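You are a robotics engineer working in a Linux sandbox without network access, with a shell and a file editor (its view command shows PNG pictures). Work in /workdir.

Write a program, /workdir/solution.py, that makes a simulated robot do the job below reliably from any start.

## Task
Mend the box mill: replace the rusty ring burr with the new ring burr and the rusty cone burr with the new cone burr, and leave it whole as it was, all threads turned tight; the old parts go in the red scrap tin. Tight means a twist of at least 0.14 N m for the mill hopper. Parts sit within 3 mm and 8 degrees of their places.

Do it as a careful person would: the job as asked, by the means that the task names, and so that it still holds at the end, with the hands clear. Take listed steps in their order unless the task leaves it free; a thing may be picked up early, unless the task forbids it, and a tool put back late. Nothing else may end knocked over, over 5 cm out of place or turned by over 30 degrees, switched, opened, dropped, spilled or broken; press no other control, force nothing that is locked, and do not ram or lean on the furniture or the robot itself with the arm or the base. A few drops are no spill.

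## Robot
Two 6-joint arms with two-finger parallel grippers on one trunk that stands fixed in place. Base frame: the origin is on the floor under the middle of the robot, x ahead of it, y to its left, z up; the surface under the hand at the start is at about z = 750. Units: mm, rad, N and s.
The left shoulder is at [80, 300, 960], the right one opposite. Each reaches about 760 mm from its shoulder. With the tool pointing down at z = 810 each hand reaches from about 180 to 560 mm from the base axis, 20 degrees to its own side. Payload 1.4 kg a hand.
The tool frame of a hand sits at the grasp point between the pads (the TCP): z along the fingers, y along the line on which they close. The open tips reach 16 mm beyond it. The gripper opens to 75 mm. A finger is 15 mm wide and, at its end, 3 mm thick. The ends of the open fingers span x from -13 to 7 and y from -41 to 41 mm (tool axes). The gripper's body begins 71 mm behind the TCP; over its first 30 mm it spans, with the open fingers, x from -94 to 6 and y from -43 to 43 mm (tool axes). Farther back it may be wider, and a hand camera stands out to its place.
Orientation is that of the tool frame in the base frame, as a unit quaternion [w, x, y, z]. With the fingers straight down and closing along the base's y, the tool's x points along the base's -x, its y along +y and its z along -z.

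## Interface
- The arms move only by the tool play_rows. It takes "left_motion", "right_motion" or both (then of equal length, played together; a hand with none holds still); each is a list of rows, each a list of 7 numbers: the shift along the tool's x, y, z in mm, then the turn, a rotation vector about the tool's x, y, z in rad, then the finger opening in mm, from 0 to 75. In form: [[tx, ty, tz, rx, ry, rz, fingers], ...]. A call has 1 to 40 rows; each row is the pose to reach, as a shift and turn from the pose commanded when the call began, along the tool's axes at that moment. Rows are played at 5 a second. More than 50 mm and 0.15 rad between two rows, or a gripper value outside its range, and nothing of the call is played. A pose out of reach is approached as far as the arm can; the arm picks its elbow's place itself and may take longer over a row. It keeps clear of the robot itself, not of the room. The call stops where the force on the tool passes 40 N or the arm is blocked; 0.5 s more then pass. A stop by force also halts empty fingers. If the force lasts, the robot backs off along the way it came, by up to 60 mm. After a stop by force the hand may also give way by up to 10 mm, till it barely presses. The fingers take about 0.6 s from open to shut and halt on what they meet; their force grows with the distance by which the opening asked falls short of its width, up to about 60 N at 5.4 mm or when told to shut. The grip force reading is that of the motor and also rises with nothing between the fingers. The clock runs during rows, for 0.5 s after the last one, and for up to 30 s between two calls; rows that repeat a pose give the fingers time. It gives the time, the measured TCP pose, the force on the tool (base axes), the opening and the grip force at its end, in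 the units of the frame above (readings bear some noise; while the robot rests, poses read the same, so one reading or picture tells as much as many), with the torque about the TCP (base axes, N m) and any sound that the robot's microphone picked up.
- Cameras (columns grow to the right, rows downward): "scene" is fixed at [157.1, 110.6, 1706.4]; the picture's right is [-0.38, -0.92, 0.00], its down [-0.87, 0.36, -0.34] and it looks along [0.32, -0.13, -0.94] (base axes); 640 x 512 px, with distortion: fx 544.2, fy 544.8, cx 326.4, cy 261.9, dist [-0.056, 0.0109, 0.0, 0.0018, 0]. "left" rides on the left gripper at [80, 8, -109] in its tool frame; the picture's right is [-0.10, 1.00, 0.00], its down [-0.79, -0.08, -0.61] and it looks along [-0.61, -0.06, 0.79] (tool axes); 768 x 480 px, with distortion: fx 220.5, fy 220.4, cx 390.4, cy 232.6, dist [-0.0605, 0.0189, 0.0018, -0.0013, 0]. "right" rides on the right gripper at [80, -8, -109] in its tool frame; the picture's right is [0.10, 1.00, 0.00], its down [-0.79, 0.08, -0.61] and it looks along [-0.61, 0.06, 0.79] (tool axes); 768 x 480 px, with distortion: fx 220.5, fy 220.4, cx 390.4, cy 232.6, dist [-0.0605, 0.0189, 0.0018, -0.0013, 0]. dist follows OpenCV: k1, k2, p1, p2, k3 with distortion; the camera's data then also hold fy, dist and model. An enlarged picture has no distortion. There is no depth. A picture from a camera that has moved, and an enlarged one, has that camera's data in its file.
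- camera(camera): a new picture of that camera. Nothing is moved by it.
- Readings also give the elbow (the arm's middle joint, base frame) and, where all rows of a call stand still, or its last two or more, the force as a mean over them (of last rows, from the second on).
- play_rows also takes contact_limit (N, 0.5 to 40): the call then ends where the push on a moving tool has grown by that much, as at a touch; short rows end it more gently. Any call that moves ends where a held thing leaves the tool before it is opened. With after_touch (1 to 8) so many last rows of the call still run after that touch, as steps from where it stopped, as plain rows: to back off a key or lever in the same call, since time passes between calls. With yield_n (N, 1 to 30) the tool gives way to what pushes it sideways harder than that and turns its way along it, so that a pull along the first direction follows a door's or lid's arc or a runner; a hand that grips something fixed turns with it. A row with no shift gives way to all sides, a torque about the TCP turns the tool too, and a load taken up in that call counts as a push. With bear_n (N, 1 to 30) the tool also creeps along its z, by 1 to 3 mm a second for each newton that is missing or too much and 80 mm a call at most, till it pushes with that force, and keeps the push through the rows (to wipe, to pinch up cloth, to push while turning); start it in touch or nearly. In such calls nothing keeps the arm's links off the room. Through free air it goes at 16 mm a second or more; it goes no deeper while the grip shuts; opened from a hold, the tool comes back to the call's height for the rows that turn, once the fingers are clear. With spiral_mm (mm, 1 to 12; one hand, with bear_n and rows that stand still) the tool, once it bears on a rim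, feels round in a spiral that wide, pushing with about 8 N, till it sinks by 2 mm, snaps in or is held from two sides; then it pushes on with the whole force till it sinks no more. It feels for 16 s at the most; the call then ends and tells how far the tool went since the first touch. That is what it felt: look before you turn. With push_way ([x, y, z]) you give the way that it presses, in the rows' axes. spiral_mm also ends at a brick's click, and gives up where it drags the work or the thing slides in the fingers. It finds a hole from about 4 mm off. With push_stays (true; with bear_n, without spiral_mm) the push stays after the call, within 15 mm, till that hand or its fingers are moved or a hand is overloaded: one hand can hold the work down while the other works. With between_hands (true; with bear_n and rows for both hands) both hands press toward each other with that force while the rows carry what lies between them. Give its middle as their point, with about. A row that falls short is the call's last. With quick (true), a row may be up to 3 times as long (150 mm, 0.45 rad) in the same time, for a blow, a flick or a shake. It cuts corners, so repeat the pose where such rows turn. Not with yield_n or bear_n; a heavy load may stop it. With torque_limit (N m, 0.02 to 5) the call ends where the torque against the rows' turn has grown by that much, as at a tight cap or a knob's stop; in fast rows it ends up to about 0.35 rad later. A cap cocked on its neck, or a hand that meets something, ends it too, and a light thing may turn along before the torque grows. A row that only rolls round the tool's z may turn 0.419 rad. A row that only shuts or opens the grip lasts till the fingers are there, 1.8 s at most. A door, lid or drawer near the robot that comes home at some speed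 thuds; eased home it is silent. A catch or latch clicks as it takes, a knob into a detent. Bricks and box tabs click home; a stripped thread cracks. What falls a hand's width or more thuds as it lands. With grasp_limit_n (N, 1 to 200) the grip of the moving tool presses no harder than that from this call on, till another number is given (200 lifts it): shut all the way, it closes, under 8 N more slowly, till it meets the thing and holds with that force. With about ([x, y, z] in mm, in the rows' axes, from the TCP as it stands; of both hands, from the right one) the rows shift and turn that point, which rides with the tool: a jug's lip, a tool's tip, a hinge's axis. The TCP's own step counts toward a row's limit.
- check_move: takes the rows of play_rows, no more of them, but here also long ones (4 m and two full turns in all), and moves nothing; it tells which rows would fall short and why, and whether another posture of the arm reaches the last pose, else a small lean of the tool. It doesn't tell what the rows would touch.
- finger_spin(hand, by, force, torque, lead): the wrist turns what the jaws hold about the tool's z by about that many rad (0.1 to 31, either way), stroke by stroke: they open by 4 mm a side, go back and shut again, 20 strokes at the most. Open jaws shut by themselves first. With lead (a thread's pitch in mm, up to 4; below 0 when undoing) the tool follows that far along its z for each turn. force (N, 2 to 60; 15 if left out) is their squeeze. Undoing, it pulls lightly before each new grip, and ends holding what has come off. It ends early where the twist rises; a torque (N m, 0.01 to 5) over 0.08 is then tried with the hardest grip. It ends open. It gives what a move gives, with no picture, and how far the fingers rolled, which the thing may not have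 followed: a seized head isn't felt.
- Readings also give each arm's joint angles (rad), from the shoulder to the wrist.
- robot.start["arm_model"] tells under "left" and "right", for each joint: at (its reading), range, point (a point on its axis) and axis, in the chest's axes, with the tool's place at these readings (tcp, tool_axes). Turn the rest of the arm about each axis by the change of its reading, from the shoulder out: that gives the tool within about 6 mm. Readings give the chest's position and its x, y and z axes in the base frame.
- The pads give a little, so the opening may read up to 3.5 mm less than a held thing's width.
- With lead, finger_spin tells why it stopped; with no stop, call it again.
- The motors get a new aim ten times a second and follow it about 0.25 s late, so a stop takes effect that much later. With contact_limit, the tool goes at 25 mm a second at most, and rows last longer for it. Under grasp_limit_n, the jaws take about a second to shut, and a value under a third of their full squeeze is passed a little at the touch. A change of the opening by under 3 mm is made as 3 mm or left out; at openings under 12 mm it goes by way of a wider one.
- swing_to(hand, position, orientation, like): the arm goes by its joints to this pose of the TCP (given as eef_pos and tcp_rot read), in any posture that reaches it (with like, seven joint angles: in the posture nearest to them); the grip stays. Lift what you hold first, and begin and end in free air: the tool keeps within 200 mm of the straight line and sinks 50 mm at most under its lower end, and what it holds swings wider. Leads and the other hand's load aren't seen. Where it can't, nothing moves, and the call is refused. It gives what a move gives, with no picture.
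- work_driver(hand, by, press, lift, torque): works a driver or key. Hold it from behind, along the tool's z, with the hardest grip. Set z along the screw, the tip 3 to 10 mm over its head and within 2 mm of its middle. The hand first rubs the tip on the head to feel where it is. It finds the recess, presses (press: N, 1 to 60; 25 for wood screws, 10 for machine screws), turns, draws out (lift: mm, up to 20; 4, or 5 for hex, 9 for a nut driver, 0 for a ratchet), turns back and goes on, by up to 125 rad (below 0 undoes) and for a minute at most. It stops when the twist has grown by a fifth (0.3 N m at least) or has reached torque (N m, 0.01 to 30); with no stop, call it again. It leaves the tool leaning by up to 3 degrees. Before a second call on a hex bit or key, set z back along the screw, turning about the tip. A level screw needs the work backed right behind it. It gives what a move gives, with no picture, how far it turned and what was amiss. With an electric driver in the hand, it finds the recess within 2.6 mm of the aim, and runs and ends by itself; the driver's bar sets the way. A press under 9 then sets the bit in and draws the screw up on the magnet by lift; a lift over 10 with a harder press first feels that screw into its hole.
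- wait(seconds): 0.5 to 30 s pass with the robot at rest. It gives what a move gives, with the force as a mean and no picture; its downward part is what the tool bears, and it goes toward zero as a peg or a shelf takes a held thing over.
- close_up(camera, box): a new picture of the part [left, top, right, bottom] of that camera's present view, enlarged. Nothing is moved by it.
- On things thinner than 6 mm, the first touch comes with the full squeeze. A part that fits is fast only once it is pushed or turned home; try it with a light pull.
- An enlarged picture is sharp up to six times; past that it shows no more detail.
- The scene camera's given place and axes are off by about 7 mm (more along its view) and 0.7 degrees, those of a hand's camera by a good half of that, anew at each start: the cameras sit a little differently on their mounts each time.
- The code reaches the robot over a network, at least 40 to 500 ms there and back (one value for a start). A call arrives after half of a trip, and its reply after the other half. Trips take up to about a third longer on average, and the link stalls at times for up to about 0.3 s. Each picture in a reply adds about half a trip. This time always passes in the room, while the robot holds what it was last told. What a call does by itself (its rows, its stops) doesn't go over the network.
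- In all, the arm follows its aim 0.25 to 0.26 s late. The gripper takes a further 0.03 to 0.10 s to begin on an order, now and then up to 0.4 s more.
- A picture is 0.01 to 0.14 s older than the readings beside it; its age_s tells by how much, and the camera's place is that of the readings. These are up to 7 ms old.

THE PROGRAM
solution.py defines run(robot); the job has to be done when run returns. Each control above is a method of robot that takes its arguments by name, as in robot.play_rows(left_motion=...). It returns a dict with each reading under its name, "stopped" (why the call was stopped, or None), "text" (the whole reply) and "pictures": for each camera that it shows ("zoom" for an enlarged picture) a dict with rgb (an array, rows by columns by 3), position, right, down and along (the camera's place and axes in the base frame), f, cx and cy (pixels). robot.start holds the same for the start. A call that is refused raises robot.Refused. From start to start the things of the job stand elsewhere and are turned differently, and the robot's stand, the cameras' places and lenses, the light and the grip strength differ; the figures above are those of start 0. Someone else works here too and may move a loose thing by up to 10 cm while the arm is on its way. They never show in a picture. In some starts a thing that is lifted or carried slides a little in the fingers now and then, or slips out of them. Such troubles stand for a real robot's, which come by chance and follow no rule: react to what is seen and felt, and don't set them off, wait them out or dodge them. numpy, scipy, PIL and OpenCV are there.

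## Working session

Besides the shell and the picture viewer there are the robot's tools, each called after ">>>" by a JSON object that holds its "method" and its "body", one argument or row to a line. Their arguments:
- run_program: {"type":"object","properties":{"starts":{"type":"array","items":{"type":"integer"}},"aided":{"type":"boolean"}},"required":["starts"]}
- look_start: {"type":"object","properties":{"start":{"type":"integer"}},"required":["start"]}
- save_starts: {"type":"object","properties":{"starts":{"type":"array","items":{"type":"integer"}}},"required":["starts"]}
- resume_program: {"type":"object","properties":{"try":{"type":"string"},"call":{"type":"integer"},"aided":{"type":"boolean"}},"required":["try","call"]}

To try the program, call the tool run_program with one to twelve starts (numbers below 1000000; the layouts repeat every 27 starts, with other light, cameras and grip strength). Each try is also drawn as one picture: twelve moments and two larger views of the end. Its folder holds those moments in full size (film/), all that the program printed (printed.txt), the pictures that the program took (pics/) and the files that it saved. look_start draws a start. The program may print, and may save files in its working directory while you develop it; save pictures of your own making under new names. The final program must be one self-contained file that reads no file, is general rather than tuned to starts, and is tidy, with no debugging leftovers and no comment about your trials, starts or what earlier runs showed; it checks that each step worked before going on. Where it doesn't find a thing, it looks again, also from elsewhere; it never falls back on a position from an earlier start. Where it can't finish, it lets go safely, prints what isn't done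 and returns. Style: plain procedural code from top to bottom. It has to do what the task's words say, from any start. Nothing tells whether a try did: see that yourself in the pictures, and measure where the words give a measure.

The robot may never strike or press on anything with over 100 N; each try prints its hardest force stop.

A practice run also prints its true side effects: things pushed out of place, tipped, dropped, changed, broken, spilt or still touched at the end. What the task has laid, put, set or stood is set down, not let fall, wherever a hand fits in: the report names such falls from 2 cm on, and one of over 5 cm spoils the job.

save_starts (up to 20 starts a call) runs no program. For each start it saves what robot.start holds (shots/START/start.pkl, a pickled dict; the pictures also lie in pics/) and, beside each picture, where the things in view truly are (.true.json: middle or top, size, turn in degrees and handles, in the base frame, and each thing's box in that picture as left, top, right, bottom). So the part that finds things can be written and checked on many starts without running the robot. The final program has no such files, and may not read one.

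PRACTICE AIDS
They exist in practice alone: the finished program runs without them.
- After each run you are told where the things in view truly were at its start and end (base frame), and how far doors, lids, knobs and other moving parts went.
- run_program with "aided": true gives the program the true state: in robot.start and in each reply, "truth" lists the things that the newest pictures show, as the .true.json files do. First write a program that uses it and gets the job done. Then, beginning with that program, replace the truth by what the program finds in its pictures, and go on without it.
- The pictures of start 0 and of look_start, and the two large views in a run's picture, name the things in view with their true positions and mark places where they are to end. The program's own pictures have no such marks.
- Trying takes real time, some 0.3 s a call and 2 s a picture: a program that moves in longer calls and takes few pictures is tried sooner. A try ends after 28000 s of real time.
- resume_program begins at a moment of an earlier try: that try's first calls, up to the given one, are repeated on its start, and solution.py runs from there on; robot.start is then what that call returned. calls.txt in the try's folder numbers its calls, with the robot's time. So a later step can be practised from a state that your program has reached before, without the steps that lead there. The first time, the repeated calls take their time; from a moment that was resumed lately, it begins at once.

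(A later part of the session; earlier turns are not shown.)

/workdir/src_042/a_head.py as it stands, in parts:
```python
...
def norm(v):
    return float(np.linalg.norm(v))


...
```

```bash
cd /workdir; ls runs/042_start176/film | head -20; python3 - <<'EOF'
import glob,cv2,numpy as np
ims=[]
for d in sorted(glob.glob('runs/042_*')):
    f=sorted(glob.glob(d+'/film/*'))[-1]
    fs=[x for x in sorted(glob.glob(d+'/film/*'))]
    im=cv2.imread(fs[-1]);im=cv2.resize(im,(480,384));cv2.putText(im,d[-3:],(8,28),0,1,(0,255,255),2);ims.append(im)
cv2.imwrite('ends_042.png',np.vstack([np.hstack(ims[i:i+4]) for i in (0,4,8)]))
# crank against mill, from the reported true places: (mill x,y,yaw), (crank x,y,yaw), ring xy, cone xy, hopper xy, tin xy yaw, rusty ring, rusty cone
E={171:((431,229,-54),(451,201,-54),(430,228),(431,229),(468,2,37),(492,-7),(452,8)),
172:((487,251,-78),(494,217,-79),(486,251),(488,251),(621,-3,-97),(638,-21),(604,17)),
173:((452,400,-135),(428,376,-135),(453,400),(452,400),(499,91,172),(532,88),(489,93)),
174:((484,190,-67),(497,158,-68),(484,190),(484,190),(484,-16,36),(508,-27),(471,-10)),
175:((384,156,-42),(409,133,-42),(384,156),(384,156),(477,-25,-5),(499,-30),(448,-14)),
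176:((510,200,-67),(524,169,-66),(510,200),(511,201),(561,-1,-39),(580,0),(541,5)),
177:((443,193,-93),(441,159,-94),(443,194),(443,194),(613,92,50),(631,95),(588,86)),
178:((454,183,-98),(449,149,-98),(453,183),(454,183),(550,-51,-48),(571,-70),(527,-38)),
179:((496,222,-136),(471,199,-136),(496,223),(496,223),(499,17,19),(527,37),(488,22)),
180:((404,236,-118),(388,205,-117),(404,237),(403,236),(468,44,-180),(505,43),(461,41)),
181:((477,259,-128),(456,232,-129),(477,259),(477,258),(467,-70,81),(465,-102),(463,-60)),
182:((491,297,-82),(495,263,-82),(491,297),(491,297),(475,41,-131),(486,4),(476,40))}
for k,(m,c,r,co,t,rr,rc) in E.items():
    m=np.array(m,float);u=np.array([np.cos(np.radians(m[2])),np.sin(np.radians(m[2]))])
    a=np.radians(t[2]);R=np.array([[np.cos(a),np.sin(a)],[-np.sin(a),np.cos(a)]])
    print(k,'crank off %.1f mm %d deg'%(np.linalg.norm(c[:2]-m[:2]-34.4*u),c[2]-m[2]),'ring %.1f cone %.1f'%(np.linalg.norm(r-m[:2]),np.linalg.norm(co-m[:2])),'in tin',(R@(np.array(rr)-t[:2])).round(),(R@(np.array(rc)-t[:2])).round())
EOF
```

```text
00_0s.png
01_29s.png
02_56s.png
03_85s.png
04_121s.png
05_156s.png
06_208s.png
07_267s.png
08_336s.png
09_443s.png
10_552s.png
11_677s.png
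171 crank off 0.3 mm 0 deg ring 1.4 cone 0.0 in tin [ 14. -22.] [-9. 14.]
172 crank off 0.4 mm -1 deg ring 1.0 cone 1.0 in tin [16. 19.] [-18. -19.]
173 crank off 0.5 mm 0 deg ring 1.0 cone 0.0 in tin [-33.  -2.] [10. -1.]
174 crank off 0.6 mm -1 deg ring 0.0 cone 0.0 in tin [ 13. -23.] [-7. 12.]
175 crank off 0.6 mm 0 deg ring 0.0 cone 0.0 in tin [22. -3.] [-30.   8.]
176 crank off 0.9 mm 1 deg ring 0.0 cone 1.4 in tin [14. 13.] [-19.  -8.]
177 crank off 0.4 mm -1 deg ring 1.0 cone 1.0 in tin [ 14. -12.] [-21.  15.]
178 crank off 0.2 mm 0 deg ring 1.0 cone 0.0 in tin [28.  3.] [-25.  -8.]
179 crank off 0.9 mm 0 deg ring 1.0 cone 1.0 in tin [33. 10.] [-9.  8.]
180 crank off 0.6 mm 1 deg ring 1.0 cone 1.0 in tin [-37.   1.] [7. 3.]
181 crank off 0.2 mm -1 deg ring 0.0 cone 1.0 in tin [-32.  -3.] [9. 6.]
182 crank off 0.8 mm 0 deg ring 0.0 cone 0.0 in tin [21. 33.] [0. 1.]
```

View /workdir/ends_042.png

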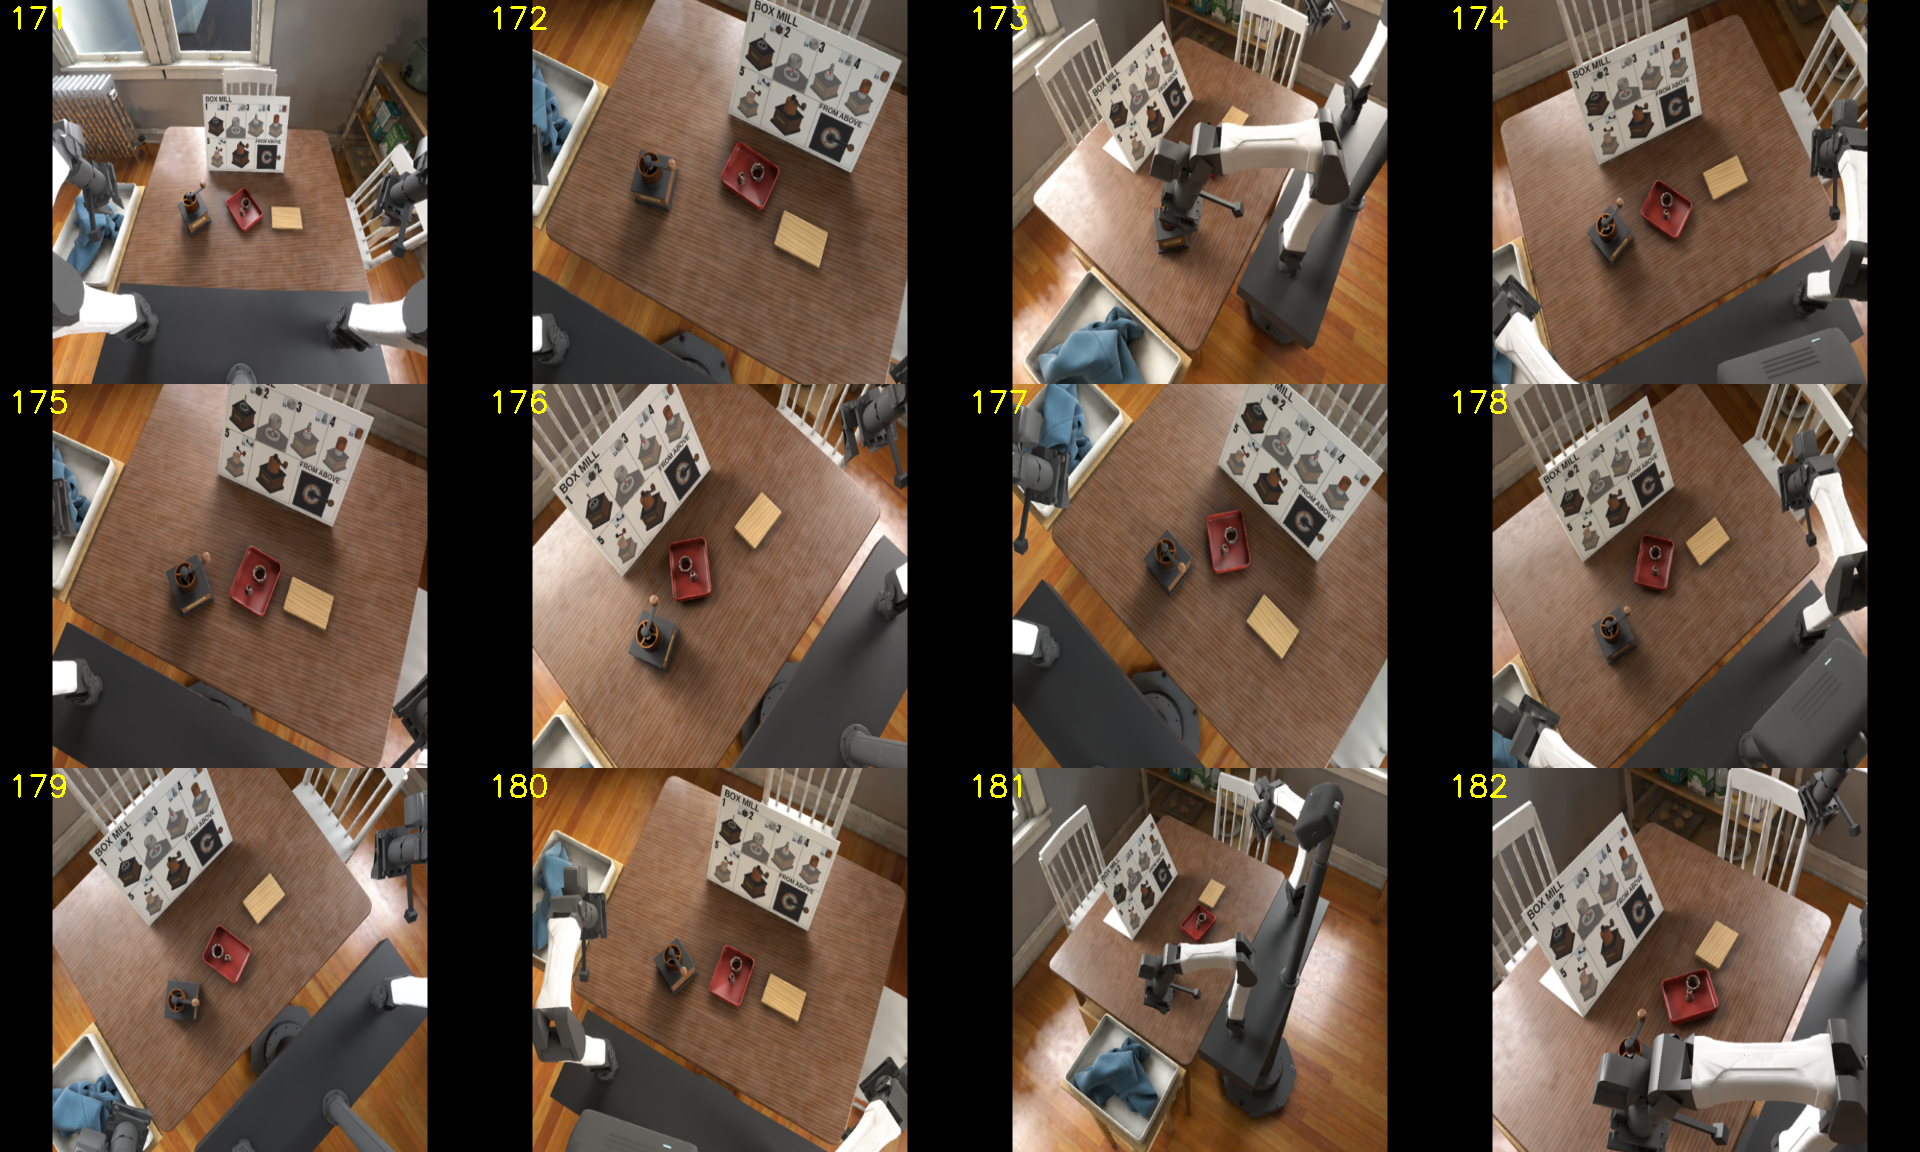

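```bash
cd /workdir; for s in 173 181 182 171; do echo == $s; ls runs/042_start$s/film | tr '\n' ' '; echo; tail -8 runs/042_start$s/calls.txt; done
```

```text
== 173
00_0s.png 01_31s.png 02_64s.png 03_94s.png 04_140s.png 05_191s.png 06_258s.png 07_323s.png 08_403s.png 09_503s.png 10_659s.png 11_789s.png 
449 780.2 s play_rows
450 781.6 s play_rows
451 783.2 s play_rows
452 783.5 s close_up
453 785.0 s wait
454 785.3 s close_up
455 786.2 s close_up
456 789.2 s play_rows
== 181
00_0s.png 01_27s.png 02_54s.png 03_79s.png 04_117s.png 05_156s.png 06_236s.png 07_299s.png 08_375s.png 09_472s.png 10_586s.png 11_698s.png 
457 686.2 s play_rows
458 688.9 s play_rows
459 691.5 s play_rows
460 692.7 s play_rows
461 694.1 s play_rows
462 694.2 s close_up
463 694.7 s close_up
464 698.1 s play_rows
== 182
00_0s.png 01_30s.png 02_61s.png 03_96s.png 04_138s.png 05_190s.png 06_255s.png 07_320s.png 08_399s.png 09_512s.png 10_633s.png 11_749s.png 
426 736.1 s play_rows
427 738.8 s play_rows
428 741.5 s play_rows
429 742.9 s play_rows
430 744.4 s play_rows
431 744.6 s close_up
432 745.4 s close_up
433 749.3 s play_rows
== 171
00_0s.png 01_24s.png 02_53s.png 03_80s.png 04_122s.png 05_173s.png 06_207s.png 07_263s.png 08_331s.png 09_415s.png 10_516s.png 11_606s.png 
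392 594.2 s play_rows
393 596.8 s play_rows
394 599.3 s play_rows
395 600.7 s play_rows
396 602.1 s play_rows
397 602.2 s close_up
398 602.5 s close_up
399 605.7 s play_rows
```

View /workdir/runs/042_start182/film.png

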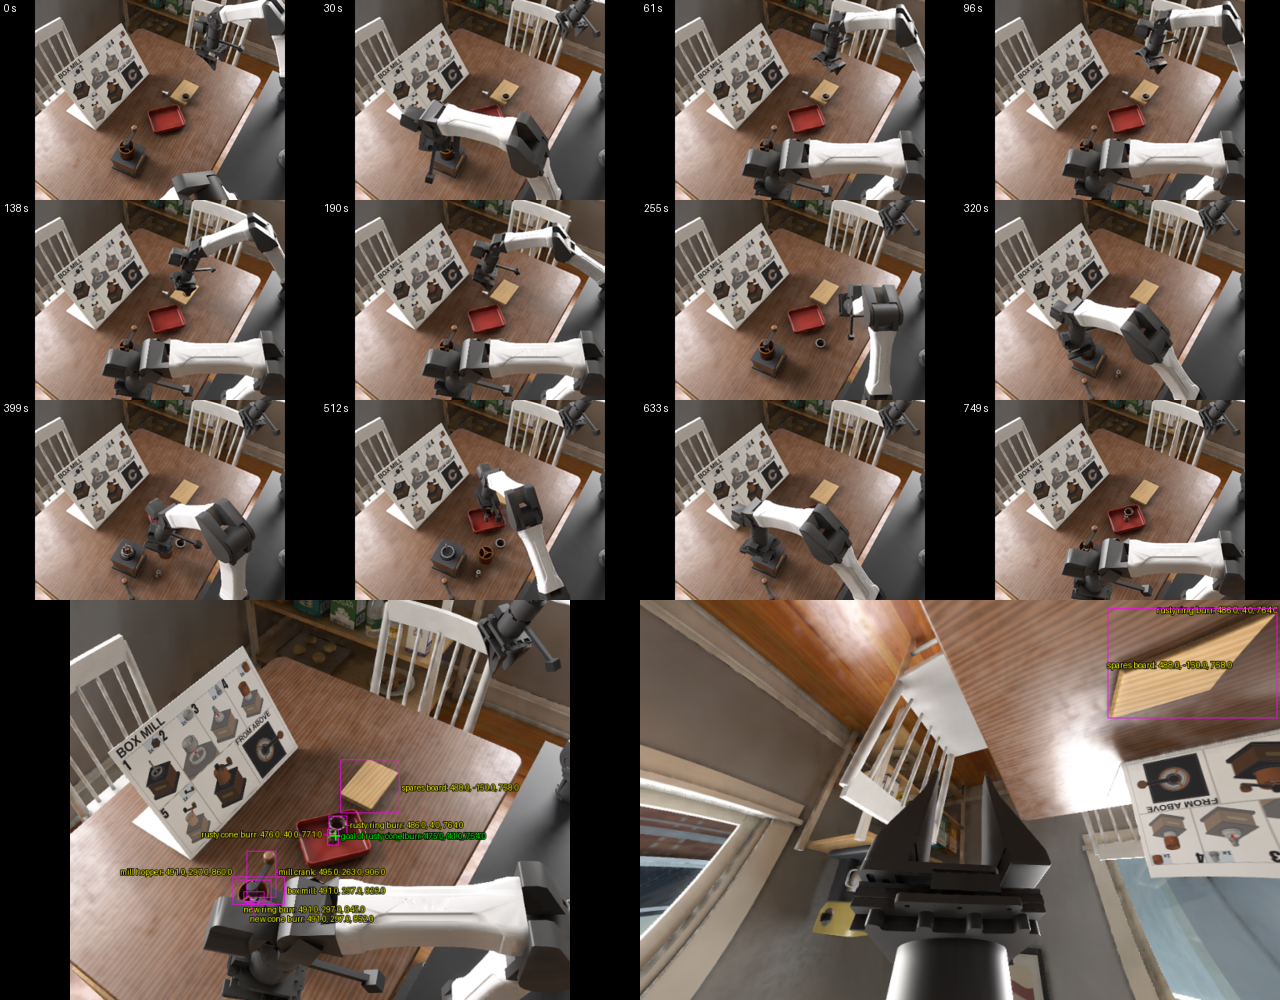

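>>> {"method": "run_program", "body": {
  "starts": [183,184,185,186,187,188,189,190,191,192,193,194]
}}

```text
start 183: the program ran to its end; ended at 715 s after 402 calls; force stops 0; side effects: none; picture: runs/043_start183/film.png
truly, at the start (base frame, mm): box mill middle [463.0, 177.0, 826.0], turned -62.0 degrees; new ring burr middle [439.0, -262.0, 770.0], turned -136.0 degrees; new cone burr middle [523.0, -227.0, 783.0], turned 104.0 degrees; mill hopper middle [463.0, 177.0, 860.0], turned -62.0 degrees; mill crank middle [480.0, 147.0, 906.0], turned -62.0 degrees; rusty ring burr middle [463.0, 177.0, 845.0], turned -62.0 degrees; rusty cone burr middle [463.0, 177.0, 852.0], turned -62.0 degrees; red scrap tin top [538.0, -17.0, 754.0], turned -2.0 degrees; spares board middle [488.0, -200.0, 758.0], turned -90.0 degrees; red scrap tin middle [538.0, -17.0, 764.0], turned -2.0 degrees; shallow washing basket middle [410.0, 690.0, 772.0], turned 0.0 degrees; blue gym shorts middle [420.0, 698.0, 785.0], its own corners (two of the hem, then the upper outer ends) [[451.0, 741.0, 755.0], [353.0, 721.0, 755.0], [354.0, 759.0, 774.0], [430.0, 808.0, 756.0]], the middle of its top edge [334.0, 696.0, 807.0], 21% lying open
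truly, at the end (base frame, mm): box mill middle [463.0, 177.0, 826.0], turned -61.0 degrees; new ring burr middle [462.0, 177.0, 845.0], turned -28.0 degrees; new cone burr middle [463.0, 177.0, 852.0], turned -147.0 degrees; mill hopper middle [463.0, 177.0, 860.0], turned -28.0 degrees; mill crank middle [479.0, 147.0, 906.0], turned -61.0 degrees; rusty ring burr middle [555.0, -40.0, 764.0], turned -90.0 degrees; rusty cone burr middle [521.0, -9.0, 771.0], turned -73.0 degrees; red scrap tin top [538.0, -17.0, 754.0], turned -2.0 degrees; blue gym shorts middle [420.0, 698.0, 785.0], its own corners (two of the hem, then the upper outer ends) [[451.0, 741.0, 755.0], [353.0, 721.0, 755.0], [354.0, 759.0, 774.0], [430.0, 808.0, 756.0]], the middle of its top edge [334.0, 696.0, 807.0], 21% lying open; shallow washing basket middle [410.0, 690.0, 772.0], turned 0.0 degrees; spares board middle [488.0, -200.0, 758.0], turned -90.0 degrees
The mill is mended and the old burrs are in the tin.

start 184: the program ran to its end; ended at 732 s after 396 calls; force stops 0; side effects: none; picture: runs/043_start184/film.png
truly, at the start (base frame, mm): box mill middle [495.0, 255.0, 826.0], turned -114.0 degrees; new ring burr middle [440.0, -342.0, 770.0], turned 180.0 degrees; new cone burr middle [453.0, -266.0, 783.0], turned 92.0 degrees; mill hopper middle [495.0, 255.0, 860.0], turned -114.0 degrees; mill crank middle [481.0, 223.0, 906.0], turned -114.0 degrees; rusty ring burr middle [495.0, 255.0, 845.0], turned -114.0 degrees; rusty cone burr middle [495.0, 255.0, 852.0], turned -114.0 degrees; red scrap tin top [402.0, 8.0, 754.0], turned -126.0 degrees; spares board middle [438.0, -250.0, 758.0], turned -90.0 degrees; red scrap tin middle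 [402.0, 8.0, 764.0], turned -126.0 degrees; blue gym shorts middle [370.0, 648.0, 785.0], its own corners (two of the hem, then the upper outer ends) [[401.0, 691.0, 755.0], [303.0, 671.0, 755.0], [304.0, 709.0, 774.0], [380.0, 758.0, 756.0]], the middle of its top edge [284.0, 646.0, 807.0], 21% lying open; shallow washing basket middle [360.0, 640.0, 772.0], turned 0.0 degrees
truly, at the end (base frame, mm): box mill middle [495.0, 255.0, 826.0], turned -115.0 degrees; new ring burr middle [494.0, 255.0, 845.0], turned -15.0 degrees; new cone burr middle [495.0, 255.0, 852.0], turned -130.0 degrees; mill hopper middle [495.0, 255.0, 860.0], turned -61.0 degrees; mill crank middle [480.0, 224.0, 906.0], turned -115.0 degrees; rusty ring burr middle [370.0, 5.0, 764.0], turned -139.0 degrees; rusty cone burr middle [404.0, 7.0, 771.0], turned -140.0 degrees; red scrap tin top [402.0, 8.0, 754.0], turned -126.0 degrees; blue gym shorts middle [370.0, 648.0, 785.0], its own corners (two of the hem, then the upper outer ends) [[401.0, 691.0, 755.0], [303.0, 671.0, 755.0], [304.0, 709.0, 774.0], [380.0, 758.0, 756.0]], the middle of its top edge [284.0, 646.0, 807.0], 21% lying open; shallow washing basket middle [360.0, 640.0, 772.0], turned 0.0 degrees; spares board middle [438.0, -250.0, 758.0], turned -90.0 degrees
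Trouble: the new ring is not where it was
The mill is mended and the old burrs are in the tin.

start 185: the program ran to its end; ended at 840 s after 409 calls; force stops 0; side effects: none; picture: runs/043_start185/film.png
truly, at the start (base frame, mm): box mill middle [460.0, 259.0, 826.0], turned -55.0 degrees; new ring burr middle [509.0, -120.0, 776.0], turned -57.0 degrees; new cone burr middle [600.0, -211.0, 759.0], turned 161.0 degrees; mill hopper middle [460.0, 259.0, 860.0], turned -55.0 degrees; mill crank middle [480.0, 231.0, 906.0], turned -55.0 degrees; rusty ring burr middle [460.0, 259.0, 845.0], turned -55.0 degrees; rusty cone burr middle [460.0, 259.0, 852.0], turned -55.0 degrees; red scrap tin top [621.0, 61.0, 754.0], turned 180.0 degrees; spares board middle [538.0, -100.0, 758.0], turned -90.0 degrees; shallow washing basket middle [460.0, 790.0, 772.0], turned 0.0 degrees; blue gym shorts middle [470.0, 798.0, 785.0], its own corners (two of the hem, then the upper outer ends) [[501.0, 841.0, 755.0], [403.0, 821.0, 755.0], [404.0, 859.0, 774.0], [480.0, 908.0, 756.0]], the middle of its top edge [384.0, 796.0, 807.0], 21% lying open; red scrap tin middle [621.0, 61.0, 764.0], turned 180.0 degrees
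truly, at the end (base frame, mm): box mill middle [460.0, 260.0, 826.0], turned -56.0 degrees; new ring burr middle [460.0, 260.0, 845.0], turned 37.0 degrees; new cone burr middle [461.0, 259.0, 852.0], turned 117.0 degrees; mill hopper middle [460.0, 260.0, 860.0], turned 7.0 degrees; mill crank middle [480.0, 231.0, 906.0], turned -55.0 degrees; rusty ring burr middle [639.0, 59.0, 764.0], turned -69.0 degrees; rusty cone burr middle [585.0, 58.0, 771.0], turned -50.0 degrees; red scrap tin top [621.0, 61.0, 754.0], turned 180.0 degrees
The mill is mended and the old burrs are in the tin.

start 186: the program ran to its end; ended at 657 s after 446 calls; force stops 0; side effects: none; picture: runs/043_start186/film.png
truly, at the start (base frame, mm): box mill middle [518.0, 244.0, 826.0], turned -68.0 degrees; new ring burr middle [517.0, -137.0, 776.0], turned 54.0 degrees; new cone burr middle [540.0, -248.0, 783.0], turned -136.0 degrees; mill hopper middle [518.0, 244.0, 860.0], turned -68.0 degrees; mill crank middle [531.0, 212.0, 906.0], turned -68.0 degrees; rusty ring burr middle [518.0, 244.0, 845.0], turned -68.0 degrees; rusty cone burr middle [518.0, 244.0, 852.0], turned -68.0 degrees; red scrap tin top [618.0, 27.0, 754.0], turned -81.0 degrees; spares board middle [538.0, -200.0, 758.0], turned -90.0 degrees; red scrap tin middle [618.0, 27.0, 764.0], turned -81.0 degrees; shallow washing basket middle [460.0, 690.0, 772.0], turned 0.0 degrees; blue gym shorts middle [470.0, 698.0, 785.0], its own corners (two of the hem, then the upper outer ends) [[501.0, 741.0, 755.0], [403.0, 721.0, 755.0], [404.0, 759.0, 774.0], [480.0, 808.0, 756.0]], the middle of its top edge [384.0, 696.0, 807.0], 21% lying open
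truly, at the end (base frame, mm): box mill middle [518.0, 244.0, 826.0], turned -68.0 degrees; new ring burr middle [518.0, 245.0, 845.0], turned 96.0 degrees; new cone burr middle [518.0, 244.0, 852.0], turned -44.0 degrees; mill hopper middle [518.0, 244.0, 860.0], turned -25.0 degrees; mill crank middle [531.0, 212.0, 906.0], turned -68.0 degrees; rusty ring burr middle [642.0, 28.0, 764.0], turned -70.0 degrees; rusty cone burr middle [603.0, 31.0, 771.0], turned -70.0 degrees; red scrap tin top [618.0, 27.0, 754.0], turned -81.0 degrees; blue gym shorts middle [470.0, 698.0, 785.0], its own corners (two of the hem, then the upper outer ends) [[501.0, 741.0, 755.0], [403.0, 721.0, 755.0], [404.0, 759.0, 774.0], [480.0, 808.0, 756.0]], the middle of its top edge [384.0, 696.0, 807.0], 21% lying open; shallow washing basket middle [460.0, 690.0, 772.0], turned 0.0 degrees; spares board middle [538.0, -200.0, 758.0], turned -90.0 degrees
The mill is mended and the old burrs are in the tin.

start 187: the program ran to its end; ended at 703 s after 392 calls; force stops 0; side effects: none; picture: runs/043_start187/film.png
truly, at the start (base frame, mm): box mill middle [450.0, 246.0, 826.0], turned -109.0 degrees; new ring burr middle [455.0, -212.0, 776.0], turned -10.0 degrees; new cone burr middle [457.0, -302.0, 783.0], turned -9.0 degrees; mill hopper middle [450.0, 246.0, 860.0], turned -109.0 degrees; mill crank middle [438.0, 214.0, 906.0], turned -109.0 degrees; rusty ring burr middle [450.0, 246.0, 845.0], turned -109.0 degrees; rusty cone burr middle [450.0, 246.0, 852.0], turned -109.0 degrees; red scrap tin top [404.0, -26.0, 754.0], turned 34.0 degrees; spares board middle [438.0, -250.0, 758.0], turned -90.0 degrees; red scrap tin middle [404.0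, -26.0, 764.0], turned 34.0 degrees; shallow washing basket middle [360.0, 640.0, 772.0], turned 0.0 degrees; blue gym shorts middle [370.0, 648.0, 785.0], its own corners (two of the hem, then the upper outer ends) [[401.0, 691.0, 755.0], [303.0, 671.0, 755.0], [304.0, 709.0, 774.0], [380.0, 758.0, 756.0]], the middle of its top edge [284.0, 646.0, 807.0], 21% lying open; box mill leaflet middle [760.0, -50.0, 883.0], turned -90.0 degrees
truly, at the end (base frame, mm): box mill middle [450.0, 247.0, 826.0], turned -111.0 degrees; new ring burr middle [449.0, 247.0, 845.0], turned 129.0 degrees; new cone burr middle [449.0, 248.0, 852.0], turned 89.0 degrees; mill hopper middle [450.0, 247.0, 860.0], turned -68.0 degrees; mill crank middle [438.0, 215.0, 906.0], turned -110.0 degrees; rusty ring burr middle [438.0, -33.0, 764.0], turned -140.0 degrees; rusty cone burr middle [394.0, -28.0, 771.0], turned -150.0 degrees; red scrap tin top [404.0, -26.0, 754.0], turned 34.0 degrees; blue gym shorts middle [370.0, 648.0, 785.0], its own corners (two of the hem, then the upper outer ends) [[401.0, 691.0, 755.0], [303.0, 671.0, 755.0], [304.0, 709.0, 774.0], [380.0, 758.0, 756.0]], the middle of its top edge [284.0, 646.0, 807.0], 21% lying open; shallow washing basket middle [360.0, 640.0, 772.0], turned 0.0 degrees; spares board middle [438.0, -250.0, 758.0], turned -90.0 degrees
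The mill is mended and the old burrs are in the tin.

start 188: the program ran to its end; ended at 688 s after 431 calls; force stops 0; side effects: none; picture: runs/043_start188/film.png
truly, at the start (base frame, mm): box mill middle [482.0, 234.0, 826.0], turned -123.0 degrees; new ring burr middle [408.0, -218.0, 776.0], turned 169.0 degrees; new cone burr middle [474.0, -245.0, 783.0], turned 141.0 degrees; mill hopper middle [482.0, 234.0, 860.0], turned -123.0 degrees; mill crank middle [463.0, 205.0, 906.0], turned -123.0 degrees; rusty ring burr middle [482.0, 234.0, 845.0], turned -123.0 degrees; rusty cone burr middle [482.0, 234.0, 852.0], turned -123.0 degrees; red scrap tin top [410.0, 13.0, 754.0], turned -153.0 degrees; spares board middle [438.0, -200.0, 758.0], turned -90.0 degrees; red scrap tin middle [410.0, 13.0, 764.0], turned -153.0 degrees; shallow washing basket middle [360.0, 690.0, 772.0], turned 0.0 degrees; blue gym shorts middle [370.0, 698.0, 785.0], its own corners (two of the hem, then the upper outer ends) [[401.0, 741.0, 755.0], [303.0, 721.0, 755.0], [304.0, 759.0, 774.0], [380.0, 808.0, 756.0]], the middle of its top edge [284.0, 696.0, 807.0], 21% lying open
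truly, at the end (base frame, mm): box mill middle [481.0, 234.0, 826.0], turned -123.0 degrees; new ring burr middle [482.0, 235.0, 845.0], turned -73.0 degrees; new cone burr middle [482.0, 234.0, 852.0], turned -179.0 degrees; mill hopper middle [481.0, 234.0, 860.0], turned -90.0 degrees; mill crank middle [462.0, 205.0, 906.0], turned -124.0 degrees; rusty ring burr middle [380.0, -16.0, 764.0], turned -82.0 degrees; rusty cone burr middle [415.0, 9.0, 771.0], turned -153.0 degrees; red scrap tin top [410.0, 13.0, 754.0], turned -153.0 degrees; blue gym shorts middle [370.0, 698.0, 785.0], its own corners (two of the hem, then the upper outer ends) [[401.0, 741.0, 755.0], [303.0, 721.0, 755.0], [304.0, 759.0, 774.0], [380.0, 808.0, 756.0]], the middle of its top edge [284.0, 696.0, 807.0], 21% lying open; shallow washing basket middle [360.0, 690.0, 772.0], turned 0.0 degrees; spares board middle [438.0, -200.0, 758.0], turned -90.0 degrees
Trouble: the new cone is not where it was
The mill is mended and the old burrs are in the tin.

start 189: the program ran to its end; ended at 670 s after 378 calls; force stops 0; side effects: none; picture: runs/043_start189/film.png
truly, at the start (base frame, mm): box mill middle [465.0, 223.0, 826.0], turned -122.0 degrees; new ring burr middle [485.0, -137.0, 776.0], turned 26.0 degrees; new cone burr middle [478.0, -212.0, 783.0], turned -171.0 degrees; mill hopper middle [465.0, 223.0, 860.0], turned -122.0 degrees; mill crank middle [447.0, 194.0, 906.0], turned -122.0 degrees; rusty ring burr middle [465.0, 223.0, 845.0], turned -122.0 degrees; rusty cone burr middle [465.0, 223.0, 852.0], turned -122.0 degrees; red scrap tin top [550.0, 15.0, 754.0], turned 44.0 degrees; spares board middle [488.0, -200.0, 758.0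], turned -90.0 degrees; red scrap tin middle [550.0, 15.0, 764.0], turned 44.0 degrees; shallow washing basket middle [410.0, 690.0, 772.0], turned 0.0 degrees; blue gym shorts middle [420.0, 698.0, 785.0], its own corners (two of the hem, then the upper outer ends) [[451.0, 741.0, 755.0], [353.0, 721.0, 755.0], [354.0, 759.0, 774.0], [430.0, 808.0, 756.0]], the middle of its top edge [334.0, 696.0, 807.0], 21% lying open
truly, at the end (base frame, mm): box mill middle [465.0, 223.0, 826.0], turned -122.0 degrees; new ring burr middle [466.0, 223.0, 845.0], turned 94.0 degrees; new cone burr middle [465.0, 224.0, 852.0], turned -79.0 degrees; mill hopper middle [465.0, 223.0, 860.0], turned -82.0 degrees; mill crank middle [447.0, 194.0, 906.0], turned -122.0 degrees; rusty ring burr middle [569.0, 15.0, 764.0], turned -110.0 degrees; rusty cone burr middle [523.0, 12.0, 771.0], turned -151.0 degrees; red scrap tin top [550.0, 15.0, 754.0], turned 44.0 degrees; blue gym shorts middle [420.0, 698.0, 785.0], its own corners (two of the hem, then the upper outer ends) [[451.0, 741.0, 755.0], [353.0, 721.0, 755.0], [354.0, 759.0, 774.0], [430.0, 808.0, 756.0]], the middle of its top edge [334.0, 696.0, 807.0], 21% lying open; shallow washing basket middle [410.0, 690.0, 772.0], turned 0.0 degrees; spares board middle [488.0, -200.0, 758.0], turned -90.0 degrees
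The mill is mended and the old burrs are in the tin.

start 190: the program ran to its end; ended at 788 s after 417 calls; force stops 0; side effects: none; picture: runs/043_start190/film.png
truly, at the start (base frame, mm): box mill middle [482.0, 287.0, 826.0], turned -77.0 degrees; new ring burr middle [514.0, -95.0, 776.0], turned 161.0 degrees; new cone burr middle [446.0, -210.0, 783.0], turned -4.0 degrees; mill hopper middle [482.0, 287.0, 860.0], turned -77.0 degrees; mill crank middle [490.0, 253.0, 906.0], turned -77.0 degrees; rusty ring burr middle [482.0, 287.0, 845.0], turned -77.0 degrees; rusty cone burr middle [482.0, 287.0, 852.0], turned -77.0 degrees; red scrap tin top [489.0, 39.0, 754.0], turned -172.0 degrees; spares board middle [488.0, -150.0, 758.0], turned -90.0 degrees; blue gym shorts middle [420.0, 748.0, 785.0], its own corners (two of the hem, then the upper outer ends) [[451.0, 791.0, 755.0], [353.0, 771.0, 755.0], [354.0, 809.0, 774.0], [430.0, 858.0, 756.0]], the middle of its top edge [334.0, 746.0, 807.0], 21% lying open; shallow washing basket middle [410.0, 740.0, 772.0], turned 0.0 degrees; red scrap tin middle [489.0, 39.0, 764.0], turned -172.0 degrees
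truly, at the end (base frame, mm): box mill middle [481.0, 287.0, 826.0], turned -78.0 degrees; new ring burr middle [481.0, 287.0, 845.0], turned -79.0 degrees; new cone burr middle [481.0, 287.0, 852.0], turned 83.0 degrees; mill hopper middle [481.0, 287.0, 860.0], turned -54.0 degrees; mill crank middle [488.0, 253.0, 906.0], turned -78.0 degrees; rusty ring burr middle [524.0, 43.0, 764.0], turned -98.0 degrees; rusty cone burr middle [481.0, 46.0, 771.0], turned -96.0 degrees; red scrap tin top [489.0, 39.0, 754.0], turned -172.0 degrees; blue gym shorts middle [420.0, 748.0, 785.0], its own corners (two of the hem, then the upper outer ends) [[451.0, 791.0, 755.0], [353.0, 771.0, 755.0], [354.0, 809.0, 774.0], [430.0, 858.0, 756.0]], the middle of its top edge [334.0, 746.0, 807.0], 21% lying open; shallow washing basket middle [410.0, 740.0, 772.0], turned 0.0 degrees; spares board middle [488.0, -150.0, 758.0], turned -90.0 degrees
Trouble: the new cone has shifted in the fingers
The mill is mended and the old burrs are in the tin.

start 191: the program ran to its end; ended at 741 s after 459 calls; force stops 0; side effects: none; picture: runs/043_start191/film.png
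truly, at the start (base frame, mm): box mill middle [522.0, 373.0, 826.0], turned -119.0 degrees; new ring burr middle [481.0, -149.0, 770.0], turned -141.0 degrees; new cone burr middle [555.0, -71.0, 783.0], turned -87.0 degrees; mill hopper middle [522.0, 373.0, 860.0], turned -119.0 degrees; mill crank middle [506.0, 343.0, 906.0], turned -119.0 degrees; rusty ring burr middle [522.0, 373.0, 845.0], turned -119.0 degrees; rusty cone burr middle [522.0, 373.0, 852.0], turned -119.0 degrees; red scrap tin top [521.0, 126.0, 754.0], turned -41.0 degrees; spares board middle [538.0, -100.0, 758.0], turned -90.0 degrees; shallow washing basket middle [460.0, 790.0, 772.0], turned 0.0 degrees; blue gym shorts middle [470.0, 798.0, 785.0], its own corners (two of the hem, then the upper outer ends) [[501.0, 841.0, 755.0], [403.0, 821.0, 755.0], [404.0, 859.0, 774.0], [480.0, 908.0, 756.0]], the middle of its top edge [384.0, 796.0, 807.0], 21% lying open
truly, at the end (base frame, mm): box mill middle [523.0, 371.0, 826.0], turned -119.0 degrees; new ring burr middle [523.0, 370.0, 845.0], turned -10.0 degrees; new cone burr middle [523.0, 370.0, 852.0], turned -9.0 degrees; mill hopper middle [523.0, 371.0, 860.0], turned -90.0 degrees; mill crank middle [506.0, 340.0, 906.0], turned -119.0 degrees; rusty cone burr middle [522.0, 125.0, 771.0], turned -160.0 degrees; red scrap tin top [521.0, 126.0, 754.0], turned -41.0 degrees; red scrap tin middle [521.0, 126.0, 764.0], turned -41.0 degrees
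Trouble: the new ring slipped from the fingers
Trouble: the new ring slipped from the fingers
The mill is mended and the old burrs are in the tin.

start 192: the program ran to its end; ended at 788 s after 442 calls; force stops 0; side effects: none; picture: runs/043_start192/film.png
truly, at the start (base frame, mm): box mill middle [549.0, 174.0, 826.0], turned -145.0 degrees; new ring burr middle [516.0, -193.0, 776.0], turned 178.0 degrees; new cone burr middle [454.0, -273.0, 783.0], turned -63.0 degrees; mill hopper middle [549.0, 174.0, 860.0], turned -145.0 degrees; mill crank middle [521.0, 154.0, 906.0], turned -145.0 degrees; rusty ring burr middle [549.0, 174.0, 845.0], turned -145.0 degrees; rusty cone burr middle [549.0, 174.0, 852.0], turned -145.0 degrees; red scrap tin top [442.0, -61.0, 754.0], turned 54.0 degrees; spares board middle [488.0, -250.0, 758.0], turned -90.0 degrees; red scrap tin middle [442.0, -61.0, 764.0], turned 54.0 degrees; shallow washing basket middle [410.0, 640.0, 772.0], turned 0.0 degrees; blue gym shorts middle [420.0, 648.0, 785.0], its own corners (two of the hem, then the upper outer ends) [[451.0, 691.0, 755.0], [353.0, 671.0, 755.0], [354.0, 709.0, 774.0], [430.0, 758.0, 756.0]], the middle of its top edge [334.0, 646.0, 807.0], 21% lying open
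truly, at the end (base frame, mm): box mill middle [548.0, 174.0, 826.0], turned -147.0 degrees; new ring burr middle [549.0, 174.0, 845.0], turned -38.0 degrees; new cone burr middle [548.0, 174.0, 852.0], turned 30.0 degrees; mill hopper middle [548.0, 174.0, 860.0], turned -116.0 degrees; mill crank middle [519.0, 155.0, 906.0], turned -147.0 degrees; rusty ring burr middle [418.0, -67.0, 764.0], turned -141.0 degrees; rusty cone burr middle [454.0, -55.0, 771.0], turned -170.0 degrees; red scrap tin top [442.0, -61.0, 754.0], turned 54.0 degrees; blue gym shorts middle [420.0, 648.0, 785.0], its own corners (two of the hem, then the upper outer ends) [[451.0, 691.0, 755.0], [353.0, 671.0, 755.0], [354.0, 709.0, 774.0], [430.0, 758.0, 756.0]], the middle of its top edge [334.0, 646.0, 807.0], 21% lying open; shallow washing basket middle [410.0, 640.0, 772.0], turned 0.0 degrees; spares board middle [488.0, -250.0, 758.0], turned -90.0 degrees
Trouble: the new cone is not where it was
The mill is mended and the old burrs are in the tin.

start 193: the program ran to its end; ended at 912 s after 660 calls; force stops 0; side effects: none; picture: runs/043_start193/film.png
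truly, at the start (base frame, mm): box mill middle [416.0, -60.0, 826.0], turned -176.0 degrees; new ring burr middle [218.0, -479.0, 771.0], turned -102.0 degrees; new cone burr middle [116.0, -486.0, 783.0], turned 33.0 degrees; mill hopper middle [416.0, -60.0, 860.0], turned -176.0 degrees; mill crank middle [381.0, -62.0, 906.0], turned -176.0 degrees; rusty ring burr middle [416.0, -60.0, 845.0], turned -176.0 degrees; rusty cone burr middle [416.0, -60.0, 852.0], turned -176.0 degrees; red scrap tin top [303.0, -266.0, 754.0], turned -166.0 degrees; red scrap tin middle [303.0, -266.0, 764.0], turned -166.0 degrees; box mill leaflet middle [537.0, -537.0, 883.0], turned -135.0 degrees; spares board middle [168.0, -451.0, 758.0], turned -135.0 degrees; shallow washing basket middle [742.0, 233.0, 772.0], turned -45.0 degrees; blue gym shorts middle [755.0, 232.0, 785.0], its own corners (two of the hem, then the upper outer ends) [[808.0, 240.0, 755.0], [724.0, 295.0, 755.0], [752.0, 322.0, 774.0], [840.0, 303.0, 756.0]], the middle of its top edge [693.0, 292.0, 807.0], 21% lying open
truly, at the end (base frame, mm): box mill middle [415.0, -60.0, 826.0], turned -176.0 degrees; new ring burr middle [415.0, -59.0, 845.0], turned -22.0 degrees; new cone burr middle [415.0, -59.0, 852.0], turned 50.0 degrees; mill hopper middle [415.0, -60.0, 860.0], turned -141.0 degrees; mill crank middle [381.0, -62.0, 906.0], turned -176.0 degrees; rusty ring burr middle [273.0, -284.0, 764.0], turned -180.0 degrees; rusty cone burr middle [316.0, -265.0, 771.0], turned 161.0 degrees; red scrap tin top [303.0, -266.0, 754.0], turned -166.0 degrees; spares board middle [168.0, -451.0, 758.0], turned -135.0 degrees; red scrap tin middle [303.0, -266.0, 764.0], turned -166.0 degrees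; box mill leaflet middle [573.0, -564.0, 883.0], turned -126.0 degrees
Trouble: no hand can move the new cone
Trouble: the fingers missed the new cone
Trouble: the new cone slipped from the fingers
The mill is mended and the old burrs are in the tin.

start 194: the program ran to its end; ended at 666 s after 445 calls; force stops 0; side effects: none; picture: runs/043_start194/film.png
truly, at the start (base frame, mm): box mill middle [485.0, 301.0, 826.0], turned -141.0 degrees; new ring burr middle [530.0, -80.0, 770.0], turned 152.0 degrees; new cone burr middle [473.0, -89.0, 783.0], turned 93.0 degrees; mill hopper middle [485.0, 301.0, 860.0], turned -141.0 degrees; mill crank middle [458.0, 279.0, 906.0], turned -141.0 degrees; rusty ring burr middle [485.0, 301.0, 845.0], turned -141.0 degrees; rusty cone burr middle [485.0, 301.0, 852.0], turned -141.0 degrees; red scrap tin top [567.0, 96.0, 754.0], turned 91.0 degrees; spares board middle [488.0, -150.0, 758.0], turned -90.0 degrees; red scrap tin middle [567.0, 96.0, 764.0], turned 91.0 degrees
truly, at the end (base frame, mm): box mill middle [484.0, 301.0, 826.0], turned -141.0 degrees; new ring burr middle [483.0, 301.0, 845.0], turned -140.0 degrees; new cone burr middle [484.0, 300.0, 852.0], turned 155.0 degrees; mill hopper middle [484.0, 301.0, 860.0], turned -91.0 degrees; mill crank middle [458.0, 279.0, 906.0], turned -141.0 degrees; rusty ring burr middle [582.0, 83.0, 764.0], turned -159.0 degrees; rusty cone burr middle [553.0, 116.0, 771.0], turned -144.0 degrees; red scrap tin top [567.0, 96.0, 754.0], turned 91.0 degrees; blue gym shorts middle [420.0, 748.0, 785.0], its own corners (two of the hem, then the upper outer ends) [[451.0, 791.0, 755.0], [353.0, 771.0, 755.0], [354.0,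 809.0, 774.0], [430.0, 858.0, 756.0]], the middle of its top edge [334.0, 746.0, 807.0], 21% lying open; shallow washing basket middle [410.0, 740.0, 772.0], turned 0.0 degrees; spares board middle [488.0, -150.0, 758.0], turned -90.0 degrees
Trouble: the crank is not where it was
The mill is mended and the old burrs are in the tin.
```

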